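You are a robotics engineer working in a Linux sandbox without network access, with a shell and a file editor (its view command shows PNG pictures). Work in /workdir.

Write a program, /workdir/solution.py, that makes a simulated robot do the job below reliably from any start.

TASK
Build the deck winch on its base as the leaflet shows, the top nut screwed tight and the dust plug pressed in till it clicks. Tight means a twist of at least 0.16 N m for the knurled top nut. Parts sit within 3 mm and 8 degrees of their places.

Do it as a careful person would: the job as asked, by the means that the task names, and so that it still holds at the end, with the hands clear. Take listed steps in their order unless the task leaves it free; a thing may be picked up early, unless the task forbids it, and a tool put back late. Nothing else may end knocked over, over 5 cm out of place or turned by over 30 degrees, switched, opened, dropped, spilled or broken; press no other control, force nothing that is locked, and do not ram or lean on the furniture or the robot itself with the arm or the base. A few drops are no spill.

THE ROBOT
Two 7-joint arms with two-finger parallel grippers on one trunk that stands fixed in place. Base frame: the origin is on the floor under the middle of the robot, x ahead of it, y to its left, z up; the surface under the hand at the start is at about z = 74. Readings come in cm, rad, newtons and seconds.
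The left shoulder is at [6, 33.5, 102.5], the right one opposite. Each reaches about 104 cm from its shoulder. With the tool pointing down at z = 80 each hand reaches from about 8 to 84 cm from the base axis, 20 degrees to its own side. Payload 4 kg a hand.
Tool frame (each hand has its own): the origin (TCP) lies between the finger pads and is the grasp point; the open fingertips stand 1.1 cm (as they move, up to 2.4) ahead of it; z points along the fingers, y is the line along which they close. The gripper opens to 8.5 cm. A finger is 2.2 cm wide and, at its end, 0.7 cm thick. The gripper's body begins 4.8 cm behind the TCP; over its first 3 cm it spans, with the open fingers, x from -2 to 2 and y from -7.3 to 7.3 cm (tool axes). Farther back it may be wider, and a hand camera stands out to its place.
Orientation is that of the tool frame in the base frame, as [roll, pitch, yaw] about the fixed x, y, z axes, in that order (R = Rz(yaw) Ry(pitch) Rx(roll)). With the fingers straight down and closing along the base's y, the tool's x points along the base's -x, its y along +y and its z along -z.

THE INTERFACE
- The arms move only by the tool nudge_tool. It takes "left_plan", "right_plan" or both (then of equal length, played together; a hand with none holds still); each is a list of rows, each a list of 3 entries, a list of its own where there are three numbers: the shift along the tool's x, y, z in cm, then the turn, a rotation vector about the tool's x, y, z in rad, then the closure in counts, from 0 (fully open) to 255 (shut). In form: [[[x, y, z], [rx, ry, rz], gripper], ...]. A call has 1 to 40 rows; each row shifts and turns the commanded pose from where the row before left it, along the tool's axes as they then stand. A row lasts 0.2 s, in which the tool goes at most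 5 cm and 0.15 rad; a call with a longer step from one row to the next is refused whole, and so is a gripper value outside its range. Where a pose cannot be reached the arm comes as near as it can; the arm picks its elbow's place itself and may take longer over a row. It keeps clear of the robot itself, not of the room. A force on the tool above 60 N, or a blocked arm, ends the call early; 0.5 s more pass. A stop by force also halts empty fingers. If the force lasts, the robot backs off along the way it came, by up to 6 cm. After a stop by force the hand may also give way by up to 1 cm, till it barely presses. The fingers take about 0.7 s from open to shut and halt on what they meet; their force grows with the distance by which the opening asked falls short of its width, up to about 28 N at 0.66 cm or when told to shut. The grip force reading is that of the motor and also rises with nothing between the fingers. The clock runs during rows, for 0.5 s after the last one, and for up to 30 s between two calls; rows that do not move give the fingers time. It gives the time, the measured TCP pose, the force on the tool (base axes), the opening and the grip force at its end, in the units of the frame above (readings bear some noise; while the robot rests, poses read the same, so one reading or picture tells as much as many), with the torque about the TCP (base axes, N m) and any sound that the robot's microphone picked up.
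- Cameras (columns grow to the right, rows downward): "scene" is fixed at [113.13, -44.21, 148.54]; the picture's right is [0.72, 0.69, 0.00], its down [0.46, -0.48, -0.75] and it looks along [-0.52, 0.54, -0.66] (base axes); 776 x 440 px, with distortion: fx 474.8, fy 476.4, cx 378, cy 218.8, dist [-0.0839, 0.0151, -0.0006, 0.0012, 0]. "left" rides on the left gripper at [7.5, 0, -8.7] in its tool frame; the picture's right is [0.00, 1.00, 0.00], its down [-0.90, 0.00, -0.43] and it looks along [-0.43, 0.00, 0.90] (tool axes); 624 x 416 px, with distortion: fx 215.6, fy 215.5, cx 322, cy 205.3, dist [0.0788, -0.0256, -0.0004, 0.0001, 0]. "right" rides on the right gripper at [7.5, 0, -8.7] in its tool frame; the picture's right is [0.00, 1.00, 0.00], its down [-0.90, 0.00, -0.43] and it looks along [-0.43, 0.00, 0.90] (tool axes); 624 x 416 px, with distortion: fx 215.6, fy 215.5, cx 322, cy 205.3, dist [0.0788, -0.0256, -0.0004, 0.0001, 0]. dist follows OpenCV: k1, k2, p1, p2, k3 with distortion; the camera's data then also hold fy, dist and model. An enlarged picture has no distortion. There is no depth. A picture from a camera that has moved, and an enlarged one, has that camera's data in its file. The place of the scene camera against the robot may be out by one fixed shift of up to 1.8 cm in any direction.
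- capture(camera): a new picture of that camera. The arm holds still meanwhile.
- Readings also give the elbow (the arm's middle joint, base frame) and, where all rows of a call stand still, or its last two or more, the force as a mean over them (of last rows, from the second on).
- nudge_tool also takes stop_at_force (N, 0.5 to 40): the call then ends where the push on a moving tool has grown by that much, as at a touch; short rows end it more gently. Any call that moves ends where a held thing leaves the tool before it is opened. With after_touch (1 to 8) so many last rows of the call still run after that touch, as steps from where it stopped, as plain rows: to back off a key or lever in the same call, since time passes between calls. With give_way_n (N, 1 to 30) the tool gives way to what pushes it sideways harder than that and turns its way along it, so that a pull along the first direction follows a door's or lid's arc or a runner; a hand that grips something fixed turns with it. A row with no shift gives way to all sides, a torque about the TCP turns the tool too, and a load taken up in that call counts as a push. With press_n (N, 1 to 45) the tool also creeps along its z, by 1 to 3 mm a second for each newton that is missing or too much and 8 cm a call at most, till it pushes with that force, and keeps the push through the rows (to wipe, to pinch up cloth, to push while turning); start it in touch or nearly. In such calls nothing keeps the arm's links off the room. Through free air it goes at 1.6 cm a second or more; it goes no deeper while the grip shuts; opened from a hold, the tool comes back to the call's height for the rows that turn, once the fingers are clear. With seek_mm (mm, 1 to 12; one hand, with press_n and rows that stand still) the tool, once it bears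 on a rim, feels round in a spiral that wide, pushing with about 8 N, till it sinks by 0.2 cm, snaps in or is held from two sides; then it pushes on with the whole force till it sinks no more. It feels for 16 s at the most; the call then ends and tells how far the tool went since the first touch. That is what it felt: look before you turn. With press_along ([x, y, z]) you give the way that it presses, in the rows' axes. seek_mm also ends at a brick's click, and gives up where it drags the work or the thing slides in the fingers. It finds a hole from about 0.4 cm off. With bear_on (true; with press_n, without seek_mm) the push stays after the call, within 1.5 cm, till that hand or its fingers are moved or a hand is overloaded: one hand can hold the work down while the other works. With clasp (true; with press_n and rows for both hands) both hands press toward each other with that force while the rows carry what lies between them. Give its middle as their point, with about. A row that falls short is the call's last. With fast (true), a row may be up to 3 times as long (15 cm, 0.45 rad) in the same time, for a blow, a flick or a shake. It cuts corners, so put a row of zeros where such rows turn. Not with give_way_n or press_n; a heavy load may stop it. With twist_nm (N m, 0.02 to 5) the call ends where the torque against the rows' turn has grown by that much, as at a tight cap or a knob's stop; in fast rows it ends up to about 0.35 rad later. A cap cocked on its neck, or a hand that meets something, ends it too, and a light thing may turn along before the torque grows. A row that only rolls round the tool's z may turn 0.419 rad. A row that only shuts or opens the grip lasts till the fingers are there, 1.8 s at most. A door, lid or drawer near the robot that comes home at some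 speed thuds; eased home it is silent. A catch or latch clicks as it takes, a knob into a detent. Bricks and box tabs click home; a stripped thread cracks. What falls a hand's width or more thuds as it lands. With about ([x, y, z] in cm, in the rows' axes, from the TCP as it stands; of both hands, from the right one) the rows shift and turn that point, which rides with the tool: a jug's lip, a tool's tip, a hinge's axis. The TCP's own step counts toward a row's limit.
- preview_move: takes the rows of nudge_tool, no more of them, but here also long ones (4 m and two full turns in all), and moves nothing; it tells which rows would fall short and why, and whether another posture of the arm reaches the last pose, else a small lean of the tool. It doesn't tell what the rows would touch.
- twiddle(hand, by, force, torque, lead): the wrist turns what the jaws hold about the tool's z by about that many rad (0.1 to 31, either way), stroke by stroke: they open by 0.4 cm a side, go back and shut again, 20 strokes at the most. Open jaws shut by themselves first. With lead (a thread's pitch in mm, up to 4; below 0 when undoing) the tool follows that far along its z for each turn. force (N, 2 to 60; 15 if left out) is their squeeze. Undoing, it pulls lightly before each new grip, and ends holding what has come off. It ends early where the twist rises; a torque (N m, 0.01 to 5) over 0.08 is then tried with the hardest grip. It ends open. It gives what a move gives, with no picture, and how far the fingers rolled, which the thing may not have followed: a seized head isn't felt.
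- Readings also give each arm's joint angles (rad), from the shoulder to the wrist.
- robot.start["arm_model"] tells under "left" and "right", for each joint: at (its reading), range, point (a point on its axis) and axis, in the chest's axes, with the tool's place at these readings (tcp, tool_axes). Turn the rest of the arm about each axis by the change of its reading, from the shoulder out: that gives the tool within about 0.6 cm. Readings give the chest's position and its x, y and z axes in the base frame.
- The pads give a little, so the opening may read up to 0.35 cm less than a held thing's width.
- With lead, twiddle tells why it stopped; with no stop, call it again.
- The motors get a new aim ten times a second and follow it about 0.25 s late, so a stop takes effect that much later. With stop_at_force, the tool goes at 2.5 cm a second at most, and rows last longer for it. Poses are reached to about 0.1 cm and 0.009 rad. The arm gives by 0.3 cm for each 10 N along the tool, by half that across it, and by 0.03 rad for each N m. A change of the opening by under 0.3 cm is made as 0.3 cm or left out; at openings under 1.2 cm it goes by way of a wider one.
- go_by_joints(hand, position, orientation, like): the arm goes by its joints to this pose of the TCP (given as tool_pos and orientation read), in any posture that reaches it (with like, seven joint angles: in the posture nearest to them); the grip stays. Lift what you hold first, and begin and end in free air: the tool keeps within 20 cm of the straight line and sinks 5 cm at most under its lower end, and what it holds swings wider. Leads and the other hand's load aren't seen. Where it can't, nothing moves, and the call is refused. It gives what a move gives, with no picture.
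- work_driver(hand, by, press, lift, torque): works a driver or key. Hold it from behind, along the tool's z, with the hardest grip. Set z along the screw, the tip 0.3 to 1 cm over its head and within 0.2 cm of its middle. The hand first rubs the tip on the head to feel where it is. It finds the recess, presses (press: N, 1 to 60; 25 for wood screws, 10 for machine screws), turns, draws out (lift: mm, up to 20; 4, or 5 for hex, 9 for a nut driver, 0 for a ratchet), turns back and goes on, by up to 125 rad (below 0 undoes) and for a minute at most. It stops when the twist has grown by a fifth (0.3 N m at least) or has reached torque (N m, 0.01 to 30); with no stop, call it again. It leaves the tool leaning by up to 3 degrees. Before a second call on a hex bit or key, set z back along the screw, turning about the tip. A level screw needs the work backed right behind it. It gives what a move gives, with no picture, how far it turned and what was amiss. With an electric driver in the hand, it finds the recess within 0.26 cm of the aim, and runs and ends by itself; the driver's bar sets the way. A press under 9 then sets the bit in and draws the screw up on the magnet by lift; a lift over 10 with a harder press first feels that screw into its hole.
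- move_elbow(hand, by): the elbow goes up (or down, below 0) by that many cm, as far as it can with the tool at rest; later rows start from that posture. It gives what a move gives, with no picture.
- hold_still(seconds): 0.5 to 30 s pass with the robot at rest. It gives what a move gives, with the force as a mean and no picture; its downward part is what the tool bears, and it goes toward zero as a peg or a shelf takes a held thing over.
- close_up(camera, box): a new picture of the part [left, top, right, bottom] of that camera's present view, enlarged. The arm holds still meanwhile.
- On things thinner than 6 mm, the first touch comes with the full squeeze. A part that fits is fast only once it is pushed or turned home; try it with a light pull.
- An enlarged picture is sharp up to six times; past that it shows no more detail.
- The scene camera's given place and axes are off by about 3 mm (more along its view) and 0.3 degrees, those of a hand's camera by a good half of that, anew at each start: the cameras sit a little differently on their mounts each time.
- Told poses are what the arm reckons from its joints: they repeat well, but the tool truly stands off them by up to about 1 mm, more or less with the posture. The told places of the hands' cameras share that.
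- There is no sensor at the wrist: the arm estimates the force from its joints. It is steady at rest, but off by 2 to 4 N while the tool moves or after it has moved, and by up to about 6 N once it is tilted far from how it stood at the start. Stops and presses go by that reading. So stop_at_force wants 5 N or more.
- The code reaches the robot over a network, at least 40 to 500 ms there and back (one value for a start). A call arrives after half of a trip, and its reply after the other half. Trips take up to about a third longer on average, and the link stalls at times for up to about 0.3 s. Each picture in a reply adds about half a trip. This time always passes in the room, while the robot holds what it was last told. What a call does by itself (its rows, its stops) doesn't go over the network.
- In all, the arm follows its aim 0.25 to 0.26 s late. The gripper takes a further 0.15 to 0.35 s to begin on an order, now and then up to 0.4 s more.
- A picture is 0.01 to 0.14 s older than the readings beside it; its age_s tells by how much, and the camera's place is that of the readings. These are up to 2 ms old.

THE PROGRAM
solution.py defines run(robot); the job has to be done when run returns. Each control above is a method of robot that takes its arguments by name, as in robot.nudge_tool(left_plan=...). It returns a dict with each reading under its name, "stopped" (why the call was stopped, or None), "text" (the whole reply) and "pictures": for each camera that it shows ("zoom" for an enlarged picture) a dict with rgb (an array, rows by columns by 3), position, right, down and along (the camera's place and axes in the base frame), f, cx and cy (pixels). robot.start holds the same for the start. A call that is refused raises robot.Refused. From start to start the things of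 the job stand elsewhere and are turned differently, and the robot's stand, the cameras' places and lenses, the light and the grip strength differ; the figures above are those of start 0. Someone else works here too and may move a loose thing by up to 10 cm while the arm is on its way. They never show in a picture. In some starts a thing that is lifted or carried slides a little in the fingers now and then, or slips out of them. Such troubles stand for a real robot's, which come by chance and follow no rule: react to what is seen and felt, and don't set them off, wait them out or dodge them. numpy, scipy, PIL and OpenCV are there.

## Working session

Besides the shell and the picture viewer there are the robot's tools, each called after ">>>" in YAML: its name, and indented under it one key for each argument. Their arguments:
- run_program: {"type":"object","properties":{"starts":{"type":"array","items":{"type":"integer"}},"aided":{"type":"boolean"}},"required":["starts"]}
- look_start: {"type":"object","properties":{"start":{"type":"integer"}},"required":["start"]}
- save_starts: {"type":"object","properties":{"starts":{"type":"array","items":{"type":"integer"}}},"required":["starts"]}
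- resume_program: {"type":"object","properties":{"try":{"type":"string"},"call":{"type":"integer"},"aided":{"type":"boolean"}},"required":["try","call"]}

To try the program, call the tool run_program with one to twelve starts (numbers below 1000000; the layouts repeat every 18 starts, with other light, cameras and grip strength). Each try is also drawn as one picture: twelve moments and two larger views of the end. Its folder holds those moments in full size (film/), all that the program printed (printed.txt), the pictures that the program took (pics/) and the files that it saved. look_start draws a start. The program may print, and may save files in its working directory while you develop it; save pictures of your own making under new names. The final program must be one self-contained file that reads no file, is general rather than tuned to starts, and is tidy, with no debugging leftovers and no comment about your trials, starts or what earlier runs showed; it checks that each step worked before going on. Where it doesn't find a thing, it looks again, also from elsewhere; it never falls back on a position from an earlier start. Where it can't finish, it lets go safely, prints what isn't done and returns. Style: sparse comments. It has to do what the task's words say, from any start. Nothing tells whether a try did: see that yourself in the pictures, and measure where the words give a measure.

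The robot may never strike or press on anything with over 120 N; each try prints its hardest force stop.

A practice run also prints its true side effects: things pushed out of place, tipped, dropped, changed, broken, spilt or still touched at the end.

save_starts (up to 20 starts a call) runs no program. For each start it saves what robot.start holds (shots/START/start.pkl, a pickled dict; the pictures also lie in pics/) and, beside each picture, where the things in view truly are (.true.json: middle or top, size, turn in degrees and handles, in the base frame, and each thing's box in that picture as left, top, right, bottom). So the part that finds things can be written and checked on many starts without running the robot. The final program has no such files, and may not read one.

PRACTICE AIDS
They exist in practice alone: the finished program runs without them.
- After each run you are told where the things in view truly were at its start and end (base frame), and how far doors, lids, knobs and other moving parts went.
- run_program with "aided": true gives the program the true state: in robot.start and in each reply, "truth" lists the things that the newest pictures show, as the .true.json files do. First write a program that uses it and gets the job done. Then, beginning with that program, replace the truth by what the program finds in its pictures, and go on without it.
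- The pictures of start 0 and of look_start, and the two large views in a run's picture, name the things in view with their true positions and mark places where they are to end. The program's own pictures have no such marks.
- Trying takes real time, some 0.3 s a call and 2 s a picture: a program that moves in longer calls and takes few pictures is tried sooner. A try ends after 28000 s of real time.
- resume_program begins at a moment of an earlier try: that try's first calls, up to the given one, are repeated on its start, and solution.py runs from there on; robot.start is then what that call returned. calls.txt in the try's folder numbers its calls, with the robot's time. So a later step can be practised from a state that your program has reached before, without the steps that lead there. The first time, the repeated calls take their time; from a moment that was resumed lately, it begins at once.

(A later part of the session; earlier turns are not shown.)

>>> run_program:
  starts: [48,49,50,51,52,53,54,55,56,57,58,59]
  aided: true

```text
start 48: the program ran to its end; ended at 1706 s after 701 calls; force stops 0; side effects: none; picture: runs/026_start48/film.png
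truly, at the start (base frame, cm): gear pin middle [33.2, 10.8, 75.2], turned -1.0 degrees; winch gear middle [64.5, 1.5, 74.6], turned -107.0 degrees; roller bearing middle [70.6, -5.3, 74.9], turned 31.0 degrees; gear pin middle [45.8, -8.5, 75.2], turned -67.0 degrees; winch gear middle [60.4, 8.1, 74.6], turned 129.0 degrees; roller bearing middle [68.2, -14.3, 74.9], turned 164.0 degrees; thrust washer middle [59.0, 23.0, 75.0], turned -90.0 degrees; bearing spacer middle [38.8, -11.7, 74.6], turned 2.0 degrees; winch drum middle [54.7, -37.2, 77.5], turned -156.0 degrees; drive shaft middle [70.4, -23.4, 77.2], turned -24.0 degrees; knurled top nut middle [69.2, -42.6, 74.7], turned 19.0 degrees; dust plug middle [53.3, 15.9, 75.0], turned 17.0 degrees
truly, at the end (base frame, cm): gear pin middle [49.3, -3.6, 74.4], turned 6.0 degrees; winch drum middle [57.1, -7.0, 80.3], turned -156.0 degrees; drive shaft middle [57.0, -7.0, 83.0], turned -114.0 degrees; knurled top nut middle [57.0, -7.0, 84.6], turned 15.0 degrees; dust plug middle [57.0, -7.0, 86.3], turned -11.0 degrees
Trouble: induced drop.
Trouble: the gear pin cannot be taken.
Trouble: the gear pin cannot be taken.
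Trouble: the gear pin cannot be taken.
SKIPPED gear pin
Trouble: the gear left the fingers.
Trouble: induced drop.
Trouble: induced drop.
Trouble: induced drop.
Trouble: induced drop.
Trouble: induced drop.
The winch is built.

start 49: the program ran to its end; ended at 1022 s after 472 calls; force stops 0; side effects: none; picture: runs/026_start49/film.png
truly, at the start (base frame, cm): gear pin middle [41.1, 7.9, 75.2], turned -150.0 degrees; winch gear middle [68.4, 10.7, 74.6], turned 44.0 degrees; roller bearing middle [79.3, 2.7, 74.9], turned -120.0 degrees; gear pin middle [48.2, 11.1, 75.2], turned -133.0 degrees; winch gear middle [78.5, 36.6, 74.6], turned 77.0 degrees; roller bearing middle [53.2, 7.1, 74.9], turned -119.0 degrees; thrust washer middle [64.0, 28.0, 75.0], turned -90.0 degrees; bearing spacer middle [39.6, 21.3, 74.6], turned 39.0 degrees; winch drum middle [47.7, -8.6, 77.5], turned -116.0 degrees; drive shaft middle [78.6, -26.7, 77.2], turned -60.0 degrees; knurled top nut middle [63.1, -13.8, 74.7], turned 173.0 degrees; dust plug middle [37.5, 6.9, 74.9], turned 4.0 degrees
truly, at the end (base frame, cm): winch gear middle [62.0, 1.0, 77.3], turned 45.0 degrees; roller bearing middle [62.0, -2.1, 82.6], turned -67.0 degrees; roller bearing middle [62.0, -2.0, 79.6], turned -119.0 degrees; thrust washer middle [62.1, -2.0, 78.5], turned 99.0 degrees; bearing spacer middle [62.0, -2.1, 81.1], turned 85.0 degrees; winch drum middle [62.0, -2.0, 80.3], turned -115.0 degrees; drive shaft middle [62.0, -2.0, 83.0], turned -136.0 degrees; knurled top nut middle [62.0, -2.0, 84.6], turned 173.0 degrees; dust plug middle [62.0, -2.0, 86.3], turned 4.0 degrees
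Trouble: induced drop.
Trouble: induced drop.
Trouble: induced drop.
Trouble: induced drop.
The winch is built.

start 50: the program ran to its end; ended at 7092 s after 2750 calls; force stops 0; side effects: none; picture: runs/026_start50/film.png
truly, at the start (base frame, cm): gear pin middle [69.7, -27.9, 75.2], turned 33.0 degrees; winch gear middle [64.9, -8.7, 74.6], turned 158.0 degrees; roller bearing middle [91.3, -6.2, 74.9], turned -15.0 degrees; gear pin middle [63.7, 20.5, 75.2], turned 100.0 degrees; winch gear middle [82.2, 9.4, 74.6], turned -157.0 degrees; roller bearing middle [52.0, 0.4, 74.9], turned -118.0 degrees; thrust washer middle [66.0, -18.0, 75.0], turned 90.0 degrees; bearing spacer middle [58.6, -19.6, 74.6], turned 159.0 degrees; winch drum middle [59.7, 40.0, 77.5], turned -115.0 degrees; drive shaft middle [66.3, 26.6, 77.2], turned -7.0 degrees; knurled top nut middle [54.6, 7.8, 74.7], turned 51.0 degrees; dust plug middle [62.4, 1.4, 74.9], turned 146.0 degrees; winch leaflet middle [37.6, 16.3, 87.3], turned 89.0 degrees; glove box middle [29.0, -38.0, 77.0], turned 93.0 degrees
truly, at the end (base frame, cm): winch gear middle [68.0, 15.1, 77.3], turned 159.0 degrees; roller bearing middle [68.0, 12.0, 82.6], turned -22.0 degrees; gear pin middle [52.0, -9.3, 74.4], turned 165.0 degrees; winch gear middle [68.0, 8.8, 77.3], turned -97.0 degrees; roller bearing middle [68.0, 11.9, 79.6], turned -120.0 degrees; thrust washer middle [68.0, 11.9, 78.5], turned 120.0 degrees; bearing spacer middle [67.9, 12.0, 81.1], turned 147.0 degrees; winch drum middle [55.1, 20.4, 78.0], turned -68.0 degrees; drive shaft middle [68.0, 12.0, 83.0], turned -7.0 degrees; knurled top nut middle [68.0, 12.0, 84.6], turned 54.0 degrees; dust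 plug middle [48.6, 16.7, 74.9], turned 159.0 degrees; glove box middle [29.0, -38.0, 77.0], turned 93.0 degrees; screw box middle [29.0, 64.0, 76.9], turned 84.0 degrees; winch leaflet middle [37.6, 16.3, 87.3], turned 89.0 degrees; screw box middle [29.0, -76.0, 76.5], turned 95.0 degrees
Trouble: induced drop.
Trouble: the gear pin does not come to hand.
Trouble: induced drop.
Trouble: the gear pin cannot be taken.
Trouble: the gear pin does not come to hand.
Trouble: the gear pin cannot be taken.
SKIPPED gear pin
Trouble: the gear is not to be seen.
Trouble: the gear is not to be seen.
Trouble: the gear is not to be seen.
SKIPPED gear
Trouble: induced drop.
Trouble: induced drop.
Trouble: the fingers met something above the drum.
Trouble: the fingers met something above the drum.
Trouble: the fingers met something above the drum.
Trouble: the fingers met something above the drum.
Trouble: the fingers met something above the drum.
Trouble: the drum is not to be seen.
SKIPPED drum
Trouble: induced drop.
Trouble: the dust plug is not to be seen.
Trouble: the dust plug is not to be seen.
Trouble: the dust plug is not to be seen.
Trouble: the dust plug is not to be seen.
Trouble: the dust plug is not to be seen.
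Trouble: the fingers met something above the dust plug.
Trouble: the dust plug cannot be taken.
SKIPPED dust plug
Trouble: the dust plug did not click.
Trouble: the dust plug did not click.
SKIPPED dust plug
The winch is built.

start 51: the program ran to its end; ended at 4921 s after 2052 calls; force stops 0; side effects: none; picture: runs/026_start51/film.png
truly, at the start (base frame, cm): gear pin middle [61.2, 19.7, 75.2], turned -12.0 degrees; winch gear middle [66.7, 4.7, 74.6], turned -111.0 degrees; roller bearing middle [67.3, 24.9, 74.9], turned 15.0 degrees; gear pin middle [46.4, -10.4, 75.2], turned -13.0 degrees; winch gear middle [72.0, -16.1, 74.6], turned 170.0 degrees; roller bearing middle [53.2, -7.1, 74.9], turned -163.0 degrees; thrust washer middle [59.0, 12.9, 75.0], turned -91.0 degrees; bearing spacer middle [68.2, -23.8, 74.6], turned -109.0 degrees; winch drum middle [60.5, -43.3, 77.5], turned -3.0 degrees; drive shaft middle [48.5, -18.1, 77.2], turned -161.0 degrees; knurled top nut middle [41.3, -19.4, 74.7], turned -128.0 degrees; dust plug middle [42.1, -4.6, 74.9], turned 94.0 degrees
truly, at the end (base frame, cm): gear pin middle [65.1, -39.4, 74.4], turned 80.0 degrees; winch drum middle [57.1, -16.9, 80.3], turned -3.0 degrees; drive shaft middle [57.0, -17.0, 83.0], turned -100.0 degrees; knurled top nut middle [57.0, -17.0, 84.6], turned -120.0 degrees; dust plug middle [57.0, -17.0, 86.3], turned -111.0 degrees
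Trouble: induced drop.
Trouble: induced drop.
Trouble: the gear pin does not come to hand.
Trouble: the jaws did not get the gear pin.
Trouble: the jaws did not get the gear pin.
Trouble: the gear pin does not come to hand.
Trouble: the gear pin does not come to hand.
Trouble: the gear pin does not come to hand.
Trouble: the jaws did not get the gear pin.
SKIPPED gear pin
Trouble: the gear left the fingers.
Trouble: induced drop.
Trouble: induced drop.
Trouble: induced drop.
The winch is built.

start 52: the program ran to its end; ended at 2345 s after 875 calls; force stops 0; side effects: none; picture: runs/026_start52/film.png
truly, at the start (base frame, cm): gear pin middle [68.9, 22.4, 75.2], turned 88.0 degrees; winch gear middle [76.7, 7.8, 74.6], turned -179.0 degrees; roller bearing middle [56.8, -21.5, 74.9], turned 174.0 degrees; gear pin middle [51.9, -26.0, 75.2], turned 4.0 degrees; winch gear middle [79.5, 1.2, 74.6], turned 169.0 degrees; roller bearing middle [81.2, -27.7, 74.9], turned -32.0 degrees; thrust washer middle [66.0, -23.0, 75.0], turned 90.0 degrees; bearing spacer middle [57.5, -10.1, 74.6], turned 6.0 degrees; winch drum middle [59.1, 40.8, 77.5], turned -28.0 degrees; drive shaft middle [58.9, 5.9, 77.2], turned -33.0 degrees; knurled top nut middle [46.9, 26.5, 74.7], turned 10.0 degrees; dust plug middle [51.8, 12.3, 74.9], turned -130.0 degrees; winch leaflet middle [36.3, -4.6, 87.3], turned 91.0 degrees; glove box middle [29.0, -43.0, 77.0], turned 93.0 degrees
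truly, at the end (base frame, cm): roller bearing middle [43.2, 48.6, 74.9], turned -147.0 degrees; winch drum middle [68.2, 7.0, 80.3], turned 60.0 degrees; drive shaft middle [68.0, 7.0, 83.0], turned -19.0 degrees; knurled top nut middle [68.0, 7.0, 84.6], turned 30.0 degrees; dust plug middle [68.0, 7.0, 86.3], turned 131.0 degrees; glove box middle [29.0, -43.0, 77.0], turned 93.0 degrees; screw box middle [29.0, 59.0, 76.9], turned 84.0 degrees
Trouble: induced drop.
Trouble: induced drop.
Trouble: the jaws did not get the gear.
Trouble: induced drop.
Trouble: induced drop.
Trouble: the right arm was stopped: stopped in row 3 (right hand): the arm was blocked (hand on something outside); the commanded pose is now the measured one.
Trouble: the right arm fell short.
Trouble: the right arm was stopped: stopped in row 3 (right hand): the arm was blocked (hand on something outside); the commanded pose is now the measured one.
Trouble: the right arm fell short.
Trouble: the right arm was stopped: stopped in row 3 (right hand): the arm was blocked (hand on something outside); the commanded pose is now the measured one.
Trouble: the right arm fell short.
Trouble: the right arm fell short.
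SKIPPED roller bearing
Trouble: the right arm was stopped: stopped in row 3 (right hand): the arm was blocked (hand on something outside); the commanded pose is now the measured one.
Trouble: the right arm fell short.
Trouble: the right arm fell short.
Trouble: the right arm was stopped: stopped in row 3 (right hand): the arm was blocked (hand on something outside); the commanded pose is now the measured one.
Trouble: the right arm fell short.
Trouble: the right arm fell short.
Trouble: the right arm fell short.
Trouble: induced drop.
Trouble: the drum cannot be taken.
Trouble: the fingers met something above the drum.
Trouble: the jaws did not get the dust plug.
The winch is built.

start 53: the program ran to its end; ended at 6686 s after 2429 calls; force stops 0; side effects: none; picture: runs/026_start53/film.png
truly, at the start (base frame, cm): gear pin middle [45.8, 18.4, 75.2], turned -141.0 degrees; winch gear middle [74.9, 21.0, 74.6], turned -115.0 degrees; roller bearing middle [58.6, 13.7, 74.9], turned 155.0 degrees; gear pin middle [40.9, 10.9, 75.2], turned 31.0 degrees; winch gear middle [43.4, -4.6, 74.6], turned 42.0 degrees; roller bearing middle [71.8, 1.3, 74.9], turned 149.0 degrees; thrust washer middle [59.0, 23.0, 75.0], turned -90.0 degrees; bearing spacer middle [62.1, 31.0, 74.6], turned 59.0 degrees; winch drum middle [63.9, -31.5, 77.5], turned 38.0 degrees; drive shaft middle [61.1, -21.2, 77.2], turned -92.0 degrees; knurled top nut middle [71.6, -8.4, 74.7], turned 73.0 degrees; dust plug middle [65.4, 9.4, 74.9], turned -30.0 degrees
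truly, at the end (base frame, cm): gear pin middle [42.7, 3.4, 74.4], turned -105.0 degrees; winch drum middle [57.0, -6.9, 80.3], turned 39.0 degrees; drive shaft middle [57.0, -7.0, 83.0], turned -59.0 degrees; knurled top nut middle [57.0, -7.0, 84.6], turned 75.0 degrees; dust plug middle [57.0, -7.0, 86.3], turned -81.0 degrees
Trouble: induced drop.
Trouble: the gear pin does not come to hand.
Trouble: the gear pin does not come to hand.
Trouble: the gear pin does not come to hand.
Trouble: the gear pin does not come to hand.
Trouble: the jaws did not get the gear pin.
Trouble: the gear pin does not come to hand.
Trouble: the jaws did not get the gear pin.
Trouble: the gear pin does not come to hand.
SKIPPED gear pin
Trouble: induced drop.
Trouble: induced drop.
The winch is built.

start 54: the program ran to its end; ended at 4961 s after 2091 calls; force stops 0; side effects: none; picture: runs/026_start54/film.png
truly, at the start (base frame, cm): gear pin middle [60.4, 13.0, 75.2], turned 134.0 degrees; winch gear middle [56.1, 4.2, 74.6], turned 3.0 degrees; roller bearing middle [92.2, 3.6, 74.9], turned 159.0 degrees; gear pin middle [65.9, -9.6, 75.2], turned -78.0 degrees; winch gear middle [60.9, -10.7, 74.6], turned 66.0 degrees; roller bearing middle [56.8, 20.1, 74.9], turned -126.0 degrees; thrust washer middle [66.0, -18.0, 75.0], turned 90.0 degrees; bearing spacer middle [82.9, -14.0, 74.6], turned 80.0 degrees; winch drum middle [59.7, 45.2, 77.5], turned -123.0 degrees; drive shaft middle [76.1, 14.3, 77.2], turned 97.0 degrees; knurled top nut middle [71.4, 23.0, 74.7], turned 117.0 degrees; dust plug middle [53.4, -0.5, 74.9], turned -100.0 degrees; winch leaflet middle [34.4, 7.4, 87.3], turned 83.0 degrees; glove box middle [29.0, -38.0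, 77.0], turned 93.0 degrees
truly, at the end (base frame, cm): winch gear middle [68.0, 15.0, 77.3], turned 4.0 degrees; roller bearing middle [68.0, 12.0, 82.6], turned 158.0 degrees; gear pin middle [51.5, -8.8, 74.4], turned 104.0 degrees; roller bearing middle [68.0, 12.0, 79.6], turned -126.0 degrees; thrust washer middle [68.1, 12.0, 78.5], turned 151.0 degrees; bearing spacer middle [68.1, 12.0, 81.1], turned 80.0 degrees; winch drum middle [68.1, 11.9, 80.3], turned -123.0 degrees; drive shaft middle [68.0, 12.0, 83.0], turned 97.0 degrees; knurled top nut middle [68.0, 12.0, 84.6], turned 81.0 degrees; dust plug middle [68.0, 12.0, 86.3], turned -101.0 degrees; glove box middle [29.0, -38.0, 77.0], turned 93.0 degrees; screw box middle [29.0, 64.0, 76.9], turned 84.0 degrees; screw box middle [29.0, -76.0, 76.5], turned 95.0 degrees
Trouble: induced drop.
Trouble: the gear pin does not come to hand.
Trouble: the jaws did not get the gear pin.
Trouble: the gear pin does not come to hand.
Trouble: induced drop.
Trouble: the gear pin does not come to hand.
Trouble: the gear pin does not come to hand.
Trouble: the jaws did not get the gear pin.
Trouble: the gear pin is not to be seen.
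SKIPPED gear pin
Trouble: the gear is not to be seen.
Trouble: the gear is not to be seen.
Trouble: the gear is not to be seen.
SKIPPED gear
The winch is built.

start 55: the program ran to its end; ended at 4437 s after 1868 calls; force stops 0; side effects: none; picture: runs/026_start55/film.png
truly, at the start (base frame, cm): gear pin middle [67.4, 7.1, 75.2], turned -122.0 degrees; winch gear middle [66.3, -15.3, 74.6], turned -136.0 degrees; roller bearing middle [71.8, 28.9, 74.9], turned -172.0 degrees; gear pin middle [49.4, -5.2, 75.2], turned -32.0 degrees; winch gear middle [72.5, 5.5, 74.6], turned -144.0 degrees; roller bearing middle [68.0, -5.7, 74.9], turned -160.0 degrees; thrust washer middle [59.0, 23.0, 75.0], turned -90.0 degrees; bearing spacer middle [45.4, -15.6, 74.6], turned 53.0 degrees; winch drum middle [57.9, -34.4, 77.5], turned 55.0 degrees; drive shaft middle [57.8, -20.2, 77.2], turned -118.0 degrees; knurled top nut middle [62.5, 10.2, 74.7], turned 99.0 degrees; dust plug middle [44.5, -5.8, 74.9], turned -7.0 degrees
truly, at the end (base frame, cm): gear pin middle [43.8, 2.4, 74.4], turned -33.0 degrees; winch gear middle [57.0, -10.1, 77.3], turned 135.0 degrees; roller bearing middle [57.0, -7.0, 82.6], turned -167.0 degrees; gear pin middle [57.0, -3.9, 77.0], turned -76.0 degrees; winch gear middle [57.0, -4.0, 77.3], turned -159.0 degrees; roller bearing middle [57.0, -7.0, 79.6], turned -45.0 degrees; thrust washer middle [57.0, -7.0, 78.5], turned -148.0 degrees; bearing spacer middle [57.0, -7.0, 81.1], turned 52.0 degrees; winch drum middle [57.9, -34.4, 77.5], turned 55.0 degrees; drive shaft middle [57.0, -7.0, 83.0], turned 74.0 degrees; knurled top nut middle [62.5, 10.2, 74.7], turned 99.0 degrees; dust plug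 middle [44.5, -5.8, 74.9], turned -7.0 degrees; winch leaflet middle [89.8, -19.1, 87.3], turned -84.0 degrees
 moved.
Trouble: nudge_tool was refused: row 1 steps farther than a row can; nothing moved.
Trouble: nudge_tool was refused: row 1 steps farther than a row can; nothing moved.
Trouble: nudge_tool was refused: row 1 steps farther than a row can; nothing moved.
Trouble: nudge_tool was refused: row 1 steps farther than a row can; nothing moved.
Trouble: nudge_tool was refused: row 1 steps farther than a row can; nothing moved.
Trouble: nudge_tool was refused: row 1 steps farther than a row can; nothing moved.
Trouble: nudge_tool was refused: row 1 steps farther than a row can; nothing moved.
Trouble: nudge_tool was refused: row 1 steps farther than a row can; nothing moved.
Trouble: nudge_tool was refused: row 1 steps farther than a row can; nothing moved.
SKIPPED dust plug
Trouble: nudge_tool was refused: row 1 steps farther than a row can; nothing moved.
Trouble: nudge_tool was refused: row 1 steps farther than a row can; nothing moved.
Trouble: nudge_tool was refused: row 1 steps farther than a row can; nothing moved.
Trouble: nudge_tool was refused: row 1 steps farther than a row can; nothing moved.
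Trouble: nudge_tool was refused: row 1 steps farther than a row can; nothing moved.
Trouble: nudge_tool was refused: row 1 steps farther than a row can; nothing moved.
Trouble: nudge_tool was refused: row 1 steps farther than a row can; nothing moved.
Trouble: nudge_tool was refused: row 1 steps farther than a row can; nothing moved.
Trouble: nudge_tool was refused: row 1 steps farther than a row can; nothing moved.
Trouble: nudge_tool was refused: row 1 steps farther than a row can; nothing moved.
Trouble: nudge_tool was refused: row 1 steps farther than a row can; nothing moved.
Trouble: nudge_tool was refused: row 1 steps farther than a row can; nothing moved.
SKIPPED dust plug
Trouble: nudge_tool was refused: row 1 steps farther than a row can; nothing moved.
Trouble: nudge_tool was refused: row 1 steps farther than a row can; nothing moved.
Trouble: nudge_tool was refused: row 1 steps farther than a row can; nothing moved.
Trouble: nudge_tool was refused: row 1 steps farther than a row can; nothing moved.
The winch is built.
Trouble: nudge_tool was refused: row 1 steps farther than a row can; nothing moved.
Trouble: nudge_tool was refused: row 1 steps farther than a row can; nothing moved.
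Trouble: nudge_tool was refused: row 1 steps farther than a row can; nothing moved.
Trouble: nudge_tool was refused: row 1 steps farther than a row can; nothing moved.

start 56: the program ran to its end; ended at 1099 s after 514 calls; force stops 0; side effects: none; picture: runs/026_start56/film.png
truly, at the start (base frame, cm): gear pin middle [65.7, 4.5, 75.2], turned 113.0 degrees; winch gear middle [51.1, 18.4, 74.6], turned 5.0 degrees; roller bearing middle [51.7, -6.2, 74.9], turned 152.0 degrees; gear pin middle [69.7, 1.7, 75.2], turned -19.0 degrees; winch gear middle [61.3, -4.8, 74.6], turned -159.0 degrees; roller bearing middle [54.5, 6.6, 74.9], turned -34.0 degrees; thrust washer middle [65.9, -18.0, 75.0], turned 86.0 degrees; bearing spacer middle [66.4, -11.8, 74.6], turned -27.0 degrees; winch drum middle [59.9, 45.7, 77.5], turned -65.0 degrees; drive shaft middle [76.4, 9.6, 77.2], turned -165.0 degrees; knurled top nut middle [65.9, 22.0, 74.7], turned -178.0 degrees; dust plug middle [82.2, -5.6, 74.9], turned 77.0 degrees; winch leaflet middle [37.5, 19.2, 87.3], turned 92.0 degrees; glove box middle [29.0, -38.0, 77.0], turned 93.0 degrees
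truly, at the end (base frame, cm): roller bearing middle [68.0, 12.1, 82.6], turned 148.0 degrees; winch gear middle [68.0, 15.1, 77.3], turned -161.0 degrees; roller bearing middle [68.0, 12.1, 79.6], turned -38.0 degrees; thrust washer middle [68.0, 12.1, 78.5], turned 142.0 degrees; bearing spacer middle [68.0, 12.0, 81.1], turned -37.0 degrees; winch drum middle [67.9, 12.1, 80.3], turned -59.0 degrees; drive shaft middle [68.0, 12.1, 83.0], turned -159.0 degrees; knurled top nut middle [68.0, 12.0, 84.6], turned 169.0 degrees; dust plug middle [68.0, 12.1, 86.3], turned 76.0 degrees; glove box middle [29.0, -38.0, 77.0], turned 93.0 degrees; screw box middle [29.0, 64.0, 76.9], turned 84.0 degrees; winch leaflet middle [37.5, 19.2, 87.3], turned 92.0 degrees; screw box middle [29.0, -76.0, 76.5], turned 95.0 degrees
Trouble: the gear pin left the fingers.
Trouble: induced drop.
Trouble: the jaws did not get the gear.
Trouble: induced drop.
Trouble: induced drop.
Trouble: induced drop.
The winch is built.

start 57: the program ran to its end; ended at 5399 s after 1901 calls; force stops 0; side effects: winch bearing on the floor; picture: runs/026_start57/film.png
truly, at the start (base frame, cm): gear pin middle [51.8, -15.3, 75.2], turned 14.0 degrees; winch gear middle [68.8, 7.8, 74.6], turned -125.0 degrees; roller bearing middle [65.5, 29.9, 74.9], turned 155.0 degrees; gear pin middle [49.1, 6.8, 75.2], turned -148.0 degrees; winch gear middle [76.1, 15.9, 74.6], turned -163.0 degrees; roller bearing middle [42.6, 7.4, 74.9], turned 135.0 degrees; thrust washer middle [64.0, 18.0, 75.0], turned -90.0 degrees; bearing spacer middle [71.0, -0.8, 74.6], turned 2.0 degrees; winch drum middle [64.9, -41.9, 77.5], turned 173.0 degrees; drive shaft middle [69.9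, -7.7, 77.2], turned -49.0 degrees; knurled top nut middle [51.7, -9.2, 74.7], turned -114.0 degrees; dust plug middle [74.2, 26.2, 74.9], turned -78.0 degrees
truly, at the end (base frame, cm): gear pin middle [54.4, -8.8, 74.4], turned -8.0 degrees; roller bearing middle [62.0, -12.0, 80.8], turned 113.0 degrees; winch drum middle [62.2, -12.0, 80.3], turned 143.0 degrees; drive shaft middle [62.0, -12.0, 83.0], turned -54.0 degrees; knurled top nut middle [62.0, -12.1, 84.5], turned -114.0 degrees; dust plug middle [62.0, -12.0, 86.3], turned -79.0 degrees
Trouble: induced drop.
Trouble: the jaws did not get the gear pin.
Trouble: the gear pin cannot be taken.
Trouble: the gear pin cannot be taken.
Trouble: the gear pin cannot be taken.
SKIPPED gear pin
Trouble: induced drop.
Trouble: the roller bearing is not to be seen.
Trouble: the roller bearing is not to be seen.
SKIPPED roller bearing
Trouble: the bearing spacer is not to be seen.
Trouble: the bearing spacer is not to be seen.
Trouble: the bearing spacer is not to be seen.
SKIPPED bearing spacer
Trouble: induced drop.
Trouble: induced drop.
Trouble: the drive shaft is not to be seen.
Trouble: the jaws did not get the drive shaft.
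Trouble: the drive shaft is not to be seen.
Trouble: the drive shaft is not to be seen.
Trouble: the drive shaft is not to be seen.
SKIPPED drive shaft
Trouble: induced drop.
Trouble: the top nut is not down tight.
Trouble: the top nut is not down tight.
Trouble: the top nut is not down tight.
SKIPPED top nut
The winch is built.

start 58: the program ran to its end; ended at 1607 s after 681 calls; force stops 0; side effects: none; picture: runs/026_start58/film.png
truly, at the start (base frame, cm): gear pin middle [54.3, -6.0, 75.2], turned 109.0 degrees; winch gear middle [78.6, 10.1, 74.6], turned -14.0 degrees; roller bearing middle [62.1, 26.9, 74.9], turned 69.0 degrees; gear pin middle [74.2, -8.9, 75.2], turned -10.0 degrees; winch gear middle [72.3, 17.9, 74.6], turned 5.0 degrees; roller bearing middle [44.9, 26.1, 74.9], turned -118.0 degrees; thrust washer middle [63.3, 17.9, 75.0], turned -91.0 degrees; bearing spacer middle [58.5, 0.4, 74.6], turned -63.0 degrees; winch drum middle [59.5, -36.2, 77.5], turned 87.0 degrees; drive shaft middle [56.3, -20.7, 77.2], turned -155.0 degrees; knurled top nut middle [49.7, -11.1, 74.7], turned 100.0 degrees; dust plug middle [78.0, 24.2, 74.9], turned 175.0 degrees
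truly, at the end (base frame, cm): gear pin middle [53.1, 5.2, 74.4], turned 175.0 degrees; winch drum middle [62.0, -12.0, 80.3], turned 86.0 degrees; drive shaft middle [62.0, -12.0, 83.0], turned -155.0 degrees; knurled top nut middle [62.0, -12.0, 84.6], turned 86.0 degrees; dust plug middle [62.0, -12.0, 86.3], turned -71.0 degrees
Trouble: induced drop.
Trouble: the jaws did not get the gear pin.
Trouble: the gear pin cannot be taken.
Trouble: the gear pin cannot be taken.
Trouble: the gear pin cannot be taken.
SKIPPED gear pin
Trouble: the gear left the fingers.
Trouble: induced drop.
The winch is built.

start 59: the program ran to its end; ended at 1203 s after 576 calls; force stops 0; side effects: none; picture: runs/026_start59/film.png
truly, at the start (base frame, cm): gear pin middle [52.5, 17.1, 75.2], turned -134.0 degrees; winch gear middle [72.6, 25.6, 74.6], turned 64.0 degrees; roller bearing middle [67.2, -4.5, 74.9], turned -132.0 degrees; gear pin middle [56.4, 17.7, 75.2], turned 28.0 degrees; winch gear middle [58.9, -19.9, 74.6], turned -84.0 degrees; roller bearing middle [86.6, -4.2, 74.9], turned -94.0 degrees; thrust washer middle [66.4, -13.0, 75.0], turned 87.0 degrees; bearing spacer middle [57.6, 9.8, 74.6], turned 137.0 degrees; winch drum middle [63.3, 47.3, 77.5], turned -161.0 degrees; drive shaft middle [55.8, 1.1, 77.2], turned 81.0 degrees; knurled top nut middle [80.3, 7.9, 74.7], turned 66.0 degrees; dust plug middle [49.6, -11.6, 74.9], turned 56.0 degrees; winch leaflet middle [36.8, 20.2, 87.3], turned 91.0 degrees; glove box middle [29.0, -33.0, 77.0], turned 93.0 degrees
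truly, at the end (base frame, cm): winch drum middle [68.1, 17.0, 80.3], turned -161.0 degrees; drive shaft middle [68.0, 17.0, 83.0], turned 89.0 degrees; knurled top nut middle [68.0, 17.0, 84.6], turned 69.0 degrees; dust plug middle [68.0, 17.0, 86.3], turned 115.0 degrees; glove box middle [29.0, -33.0, 77.0], turned 93.0 degrees; winch leaflet middle [36.8, 20.2, 87.3], turned 91.0 degrees; screw box middle [29.0, 69.0, 76.9], turned 84.0 degrees; screw box middle [29.0, -71.0, 76.5], turned 95.0 degrees
Trouble: induced drop.
Trouble: induced drop.
Trouble: induced drop.
Trouble: induced drop.
Trouble: induced drop.
Trouble: induced drop.
The winch is built.
```

```bash
cd /workdir; wc -l dev/p*.py; cat dev/p4_plan.py
```

```text
  254 dev/p1_shapes.py
  180 dev/p2_vision.py
  363 dev/p3_survey.py
  346 dev/p4_plan.py
  190 dev/p5_arm.py
  395 dev/p6_job.py
 1728 total


# ---------------------------------------------------------------- planning

SLACK = 1.0
TRAVEL, LOW = 8.0, 2.0
STRETCH = 71.8
PLUMB = 4 * DEG
YAWS = np.arange(0, 360, 15) * DEG


def hand_points(boxes, pad_gap, gap):
    """Points on the faces of the hand's boxes."""
    points = []
    for i, (low, high) in enumerate(boxes):
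        step = pad_gap if i < 2 else gap if i < 14 else 1.3
        grow = 0.4 * (i >= 16)
        axes = [np.linspace(a - grow, b + grow, math.ceil((b - a + 2 * grow) / step) + 1) for a, b in zip(low, high)]
        grid = np.stack(np.meshgrid(*axes, indexing="ij"), 3)
        if i < 2:
            corner = grid - np.clip(grid, low + [0.5, 0, 0], high - [0.5, 0, 0.5])
            grid -= corner * (1 - 0.5 / np.maximum(np.linalg.norm(corner, axis=3, keepdims=True), 0.5))
        skin = np.ones(grid.shape[:3], bool)
        skin[1:-1, 1:-1, 1:-1] = False
        points.append(grid[skin])
    return np.concatenate(points)


@functools.lru_cache(None)
def underside(width, opening, tilt):
    """The lowest points of a tilted hand about its TCP, as it shuts on or lets go of that width."""
    boxes, shut = hand_boxes(opening), hand_boxes(width)
    boxes[:14, 1, 2], boxes[8:14] = shut[:14, 1, 2], shut[8:14]
    points = hand_points(boxes, 0.4, 0.7) @ attitude(0, tilt).T
    return lowest(points, np.where(points[:, 2:] < 3, 0.2, 0.7))


class Grip:
    """A way to hold a part: the tool's tilt and the TCP's offset from the foot while the part stands upright."""

    def __init__(self, part, tilt, offset, cost=0.0, jaws=None):
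        self.part, self.tilt, self.offset, self.cost = part, tilt, np.array(offset, float), cost
        self.width, self.opening = jaws or (part.width, part.width + SLACK)

    def amended(self, tilt, offset):
        return Grip(self.part, tilt, offset, self.cost, (self.width, self.opening))

    def pose(self, foot, yaw, lean=0.0):
        return np.r_[foot + leaning(yaw, lean) @ self.offset, yaw, self.tilt + lean]

    def held(self):
        """The part's frame in the tool's."""
        return Frame(self.offset, attitude(0, self.tilt)).inverse()


@functools.lru_cache(None)
def grips(part):
    """Grips from above, then those from the side and from below that serve to turn a fallen part."""
    found, (low, high), tip = [], part.band, tip_ahead(part.width)
    for tilt in np.array([-60, -48, -36, -24, -12, 0, 12, 24, 33, 41, 48, 60]) * DEG:
        for aside, up in itertools.product((-0.7, -0.35, 0, 0.35, 0.7), (0, 0.2, 0.42, 0.6, 0.9)):
            height = part.pad_end + up + 0.5 + aside * math.sin(tilt) + 0.6 * abs(math.sin(tilt))
            z = np.linspace(low, high, 20) - height
            x = aside + z * math.sin(tilt)
            inside = bite(x, 0.5 + z * math.cos(tilt))
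            met = inside > 0.1
            if met.mean() > 0.3 and (inside.max() > 0.37 or part is WASHER):
                cost = 4 * (1 - met.mean()) + 8 * (0.5 - inside.max()) + 1.5 * abs(x[met].mean()) + up
                found.append(Grip(part, tilt, EZ * height - attitude(0, tilt) @ [aside, 0, tip - 0.5], cost))
    for tilt in np.array([-135, -120, -105, -90, -75, 75, 90, 105, 120, 135]) * DEG:
        for aside, depth in itertools.product((-0.8, -0.4, 0, 0.4, 0.8), (0.2, 0.3, 0.5, 0.9)):
            offset = EZ * (low + high) / 2 - attitude(0, tilt) @ [aside, 0, tip - depth]
            found.append(Grip(part, tilt, offset, 4 + 2 * abs(aside) - 3 * depth))
    return found


def stances(thing):
    """A thing's place as (foot, yaws of the jaws, lean, cost), in each way that it can be read."""
    part, foot, axis, found = thing.part, thing.frame.o, thing.frame.R[:, 2], []
    ends = [(foot, axis), (foot + axis * part.height, -axis)]
    for foot, axis in [end for end in ends if end[1][2] > -0.5] if part.two_way else ends[:1]:
        if abs(axis[2]) > math.cos(PLUMB):
            found += [(foot, YAWS, lean, 0) for lean in ([0] if axis[2] > 0 else [-math.pi, math.pi])]
            continue
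        for off, back in itertools.product((-50, -25, -8, 0, 8, 25, 50, 90), (0, 180)):
            yaw = math.atan2(axis[1], axis[0]) + (off + back) * DEG
            x, y, z = rot(-EZ * yaw) @ axis
            if abs(y) < 0.18:
                centred = foot + rot(EZ * yaw) @ EY * y * np.mean(part.band)
                found.append((centred, np.array([yaw]), math.atan2(x, z), 25 * abs(y)))
    return found


def free_poses(room, grip, places):
    """The poses of a grip at a place in which the hand touches nothing else, and what each costs."""
    poses, costs = np.zeros((0, 5)), np.zeros(0)
    for foot, yaws, lean, cost in places:
        tilt = grip.tilt + lean
        if abs(tilt) > 65 * DEG:
            continue
        offset = rot(EY * lean) @ grip.offset
        x, y, z = np.r_[[offset], underside(grip.width, grip.opening, round(tilt, 2)) + offset].T
        c, s = np.cos(yaws)[:, None], np.sin(yaws)[:, None]
        points = np.stack([c * x - s * y, s * x + c * y, 0 * c + z], 2) + foot
        gaps = (room.clearance(points[:, 1:]) > np.array([[0.06], [0.12], [0.16], [0.16]])).sum(0)
        poses = np.r_[poses, np.c_[points[:, 0], yaws, 0 * yaws + tilt][gaps > 0]]
        costs = np.r_[costs, np.array([0, 3.0, 1.0, 0.3, 0])[gaps[gaps > 0]] + tilt ** 2 + cost]
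    return poses, costs


class Chain:
    """An arm's kinematics."""

    def __init__(self, start, name):
        model = start["arm_model"][name]
        self.chest = Frame(start["chest position"], np.array(start["chest axes"], float).T)
        self.at, self.points = np.array(model["at"], float), np.array(model["point"], float)
        self.axes = np.array([np.array(a) / norm(a) for a in model["axis"]])
        self.tool = Frame(model["tcp"], np.array(model["tool_axes"], float).T)
        self.low, self.high = np.array(model["range"], float).T
        self.shoulder, self.hand = self.chest(self.points[1]), norm(self.points[5] - self.tool.o)
        self.spin = -np.sign(self.axes[6] @ self.tool.R[:, 2])

    def forward(self, joints):
        R, o, points, axes = self.chest.R, self.chest.o, [], []
        for point, axis, turn in zip(self.points, self.axes, joints - self.at):
            points.append(R @ point + o)
            axes.append(R @ axis)
            R = R @ rot(axis * turn)
            o = points[-1] - R @ point
        return Frame(o, R) @ self.tool, np.array(points), np.array(axes)

    def span(self, poses):
        """The distance from shoulder to wrist that poses ask for."""
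        yaw, tilt = poses[..., 3], poses[..., 4]
        back = np.stack([np.cos(yaw) * np.sin(tilt), np.sin(yaw) * np.sin(tilt), np.cos(tilt)], -1)
        return np.linalg.norm(poses[..., :3] + self.hand * back - self.shoulder, axis=-1)

    def swivel(self, joints):
        """How far the elbow has swung out of its highest place."""
        shoulder, elbow, wrist = self.forward(joints)[1][1::2]
        a, b = np.cross(wrist - shoulder, [elbow - shoulder, EZ])
        return math.atan2(norm(np.cross(a, b)), a @ b)

    def leeway(self, joints, room):
        """How far the arm is from its joints' ends, a wry posture and the leaflet, as shares of what is wanted."""
        points = self.forward(joints)[1]
        links = np.concatenate([np.linspace(points[a], points[b], 8) for a, b in ((1, 3), (3, 5), (5, 6))])
        angles = np.r_[np.minimum(joints - self.low, self.high - joints), 1.4 - abs(joints[4]), 1.2 - self.swivel(joints)]
        return np.r_[angles / 0.1, room.off_leaflet(links) / 7]

    def track(self, joints, poses, room):
        """The joints after following poses; None where that leaves the arm too little leeway."""
        least = np.minimum(self.leeway(joints, room) - 0.1, 1)
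        for pose in resample(poses, 3.0, 0.15, False):
            goal = tool_frame(pose)
            for _ in range(2):
                tool, points, axes = self.forward(joints)
                J = np.r_[np.cross(axes, tool.o - points).T / 100, axes.T]
                miss = np.r_[(goal.o - tool.o) / 100, rotvec(goal.R @ tool.R.T)]
                joints = joints + J.T @ np.linalg.solve(J @ J.T + 1e-6 * np.eye(6), miss)
            if (self.leeway(joints, room) < least).any():
                return None
        return joints


def resample(poses, step, turn, eased=True):
    """Poses along a path, its start left out, at most a step or a turn apart."""
    moves = np.diff(poses, axis=0)
    effort = np.maximum(np.linalg.norm(moves[:, :3], axis=1) / step, np.hypot(moves[:, 3], moves[:, 4]) / turn)
    done, n = np.r_[0, np.cumsum(effort + 1e-9)], math.ceil(effort.sum() + 1e-6) + 2 * eased
    pace = np.minimum(np.minimum(np.arange(n) + 1, n - np.arange(n)) / (3 if eased else 1), 1)
    return np.stack([np.interp(np.cumsum(pace) / pace.sum() * done[-1], done, column) for column in poses.T], 1)


def raised(pose, by):
    return pose + [0, 0, by, 0, 0]


def bulk(width, grip=None):
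    """Points of the hand and of what it holds, in the tool's frame."""
    points = hand_points(hand_boxes(width), 1.2, 1.6)
    return points if grip is None else np.r_[points, grip.held()(grip.part.cloud[::11])]


def safe_heights(room, points, poses, floor=TRAVEL):
    clouds = np.stack([tool_frame(pose)(points) for pose in poses])
    clear = np.minimum(room.clearance(clouds)[-1] - 1.0, clouds[..., 2].min(1) - room.level - floor)
    return poses[:, 2] - clear


def arch(room, points, corners, low):
    """Poses along a path at heights that clear all: without a dip, or low, so that a part cannot fall far."""
    poses = np.r_[corners[:1], resample(corners, 2.0, 0.15, False)]
    z, i = safe_heights(room, points, poses, LOW if low else TRAVEL), 0
    z[[0, -1]] = np.maximum(z[[0, -1]], corners[[0, -1], 2])
    if low:
        z = (z - 2.5 * np.maximum(abs(np.arange(len(z))[:, None] - np.arange(len(z))) - 1, 0)).max(1)
    while not low and i < len(z) - 1:
        k = i + 1 + np.argmax((z[i + 1:] - z[i]) / np.arange(1, len(z) - i))
        z[i:k + 1], i = np.linspace(z[i], z[k], k + 1 - i), k
    poses[:, 2] = z
    return poses


def route(chain, joints, room, points, start, goal, low=False, tries=40):
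    """A way up from one pose, across and down to another, as (the poses across, the joints at the goal)."""
    chance, ways = np.random.default_rng(0), []
    for attempt in range(tries):
        via = start + (goal - start) * np.clip(chance.uniform(-0.2, 1.2, 5), 0, 1)[[0, 0, 0, 3, 4]]
        via += chance.normal(size=5) * [6, 6, 0, 0, 0.25] * (attempt > tries / 4)
        poses = arch(room, points, np.array([start, via, goal] if attempt else [start, goal]), low)
        climb = poses[:, 2].max() - max(poses[0, 2], poses[-1, 2])
        if chain.span(np.r_[poses, [goal]]).max() < max(STRETCH, min(chain.span(start) + 1, STRETCH + 1.4)):
            ways.append((len(poses) + climb + low * (poses[:, 2] - start[2]).sum() / 4, attempt, poses))
        if attempt == tries - 1 or (attempt == 0 and climb < (2 if low else 7)):
            for _, _, poses in sorted(ways)[:8]:
                end = chain.track(joints, np.r_[[start], poses, [goal]], room)
                if end is not None:
                    return poses, end
            ways = []
    return route(chain, joints, room, points, start, goal) if low else None


class Seat(Thing):
    """Where a part is to go, and how much higher it stands as it begins to enter."""

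    def __init__(self, part, frame, entry=0.0):
        super().__init__(part, frame)
        self.entry = entry

    def holds(self, thing):
        upright = thing.frame.R[2, 2]
        return norm(thing.middle() - self.middle()) < 0.45 and max(upright, -upright * self.part.two_way) > 0.98


Carry = collections.namedtuple("Carry", "cost arm thing grip pick seat put")


def behind_post(bench, seat, yaws):
    """Whether the post would hide a seat beside it from the hand's camera."""
    x, y, _ = seat.frame.o - bench.base.o
    return (1 < math.hypot(x, y) < 5) & (np.cos(yaws - math.atan2(y, x)) > 0.75)


def repeats(bench, thing, poses):
    """What poses cost for being like those that have failed on a thing."""
    return sum(5 * (np.cos(2 * (poses[:, 3] - old[3])) > 0.7) / (1 + 3 * abs(poses[:, 4] - old[4]))
               for old in bench.missed(thing))


def carries(arms, bench, thing, seat):
    """Ways to take a thing to a seat, the best first."""
    found, room, here, there = [], bench.room(thing), stances(thing), stances(seat)
    # A ring's own width keeps the fingers off the post that it goes down.
    seat_room = bench.room(thing, post=False) if seat.entry and thing.part in (WASHER, BEARING, SPACER) else room
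    for grip in grips(thing.part):
        picks, pick_costs = free_poses(room, grip, here)
        puts, put_costs = free_poses(seat_room, grip, there if len(picks) else [])
        put_costs += 8 * behind_post(bench, seat, puts[:, 3])
        pick_costs += repeats(bench, thing, picks)
        for arm in arms if len(puts) else ():
            (a, a_cost), (b, b_cost) = arm.judge(picks, TRAVEL), arm.judge(puts, max(seat.entry + 1.5, 4))
            cost = ((pick_costs + a_cost + 0.15 * abs(a[:, 3] - arm.pose()[3]))[:, None] + put_costs + b_cost
                    + 0.3 * abs(a[:, 3:4] - b[:, 3]) + grip.cost + 0.3 * arm.parked)
            for i in np.argsort(cost.min(1))[:4]:
                j = cost[i].argmin()
                if cost[i, j] < 100:
                    found.append(Carry(cost[i, j], arm, thing, grip, a[i], seat, b[j]))
    return sorted(found, key=lambda carry: carry.cost)


def best_carry(arms, bench, thing, seat):
    """The best of those ways that the arm can follow."""
    failed, whole, room = [], bench.room(), bench.room(thing)
    for carry in carries(arms, bench, thing, seat):
        arm, key = carry.arm, np.r_[carry.arm.side, carry.pick[3:], carry.put[3]]
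        if len(failed) < 12 and all(norm(key - other) > 0.4 for other in failed):
            there = arm.way(whole, bulk(carry.grip.opening), carry.pick)
            if there and route(arm.chain, there[1], room, bulk(carry.grip.width, carry.grip), carry.pick, carry.put):
                return carry
            failed.append(key)
    return None


def free_seats(arms, bench, thing, lying):
    """Bare places on the bench, those first that lie well for the arms, the thing and the base."""
    raster, part = bench.raster, thing.part
    bare = np.uint8(bench.room(thing).heights[0].reshape(raster.shape) < bench.level + 0.1)
    free = cv2.distanceTransform(bare, cv2.DIST_L2, 5) * CELL - (part.size if lying else part.radius)
    spans = np.sort([np.linalg.norm(raster.xy - arm.chain.shoulder[:2], axis=2) for arm in arms], 0)
    ways = sum(np.linalg.norm(raster.xy - point[:2], axis=2) for point in (thing.frame.o, bench.base.o))
    score = 50 + np.minimum(free, 6) - 0.06 * ways - 0.3 * abs(spans[0] - 52) - 0.1 * np.maximum(spans[-1] - 68, 0)
    for xy, _ in itertools.islice(raster.peaks(score * (free > 2.5), 1, 8), 4 if lying else 8):
        for R in [leaning(heading, part.lying) for heading in YAWS[::6]] if lying else [np.eye(3)]:
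            foot = np.r_[xy - R[:2, 2] * part.height / 2, bench.level - (part.cloud @ R[2]).min()]
            yield Seat(part, Frame(foot, R))


def first_carry(arms, bench, things, seat):
    """Straight to the seat if any of the things can go so; else to a place from which it can go on."""
    direct = [carry for carry in (best_carry(arms, bench, thing, seat) for thing in things) if carry]
    if direct:
        return min(direct, key=lambda carry: carry.cost)
    for lying, thing in itertools.product((False, True), things):
        found, place = [], thing.frame
        for stop in free_seats(arms, bench, thing, lying):
            first = best_carry(arms, bench, thing, stop)
            onward = Seat(thing.part, Frame(np.r_[stop.frame.o[:2], bench.level])) if lying else seat
            thing.frame = stop.frame
            second = first and best_carry(arms, bench, thing, onward)
            thing.frame = place
            found += [(first.cost + second.cost, first)] if second else []
            if len(found) == 3:
                break
        if found:
            return min(found, key=lambda pair: pair[0])[1]
    return None


def any_pinch(arms, bench, thing):
    """For a thing that lies too close to others for its own grips: a carry to nowhere in any grip that lifts it."""
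    room, middle, points, found = bench.room(thing), thing.middle(), thing.points(), []
    foot, size = np.r_[middle[:2], points[:, 2].min()], thing.part.size
    yaws = math.atan2(thing.frame.R[1, 2], thing.frame.R[0, 2]) + np.arange(0, 360, 10) * DEG
    for yaw, tilt in itertools.product(yaws, np.arange(-45, 46, 15) * DEG):
        local = (points - middle) @ attitude(yaw, tilt)
        low, high = local[:, 1].min(), local[:, 1].max()
        width, faces = round(high - low, 1), [local[abs(local[:, 1] - y) < 0.06][:, ::2] for y in (low, high)]
        for aside, depth in itertools.product(np.linspace(-1, 1, 9) * (size + 0.5), np.linspace(-1, 1, 11) * size):
            a, b = (face[bite(face[:, 0] - aside, depth - face[:, 1]) > 0.25] for face in faces)
            skew = norm(a.mean(0) - b.mean(0)) / width if len(a) and len(b) else 1
            if skew < 0.3 and width < OPEN - SLACK:
                tcp = middle + attitude(yaw, tilt) @ [aside, (low + high) / 2, depth - tip_ahead(width)]
                cost = 10 * skew + 2 * abs(a[:, 0].mean() - aside) + abs(aside) - 3 * min(depth - a[:, 1].min(), 1)
                grip = Grip(thing.part, tilt, (tcp - foot) @ rot(EZ * yaw), cost, (width, width + 0.6))
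                poses, costs = free_poses(room, grip, [(foot, np.array([yaw]), 0, cost)])
                costs += repeats(bench, thing, poses)
                for arm in arms if len(poses) else ():
                    (pose,), (awkward,) = arm.judge(poses, TRAVEL)
                    found.append(Carry(costs[0] + awkward, arm, thing, grip, pose, None, None))
    for carry in sorted(found, key=lambda carry: carry.cost)[:20]:
        arm = carry.arm
        if carry.cost < 100 and arm.way(bench.room(), bulk(carry.grip.opening), carry.pick):
            return carry
    return None
```

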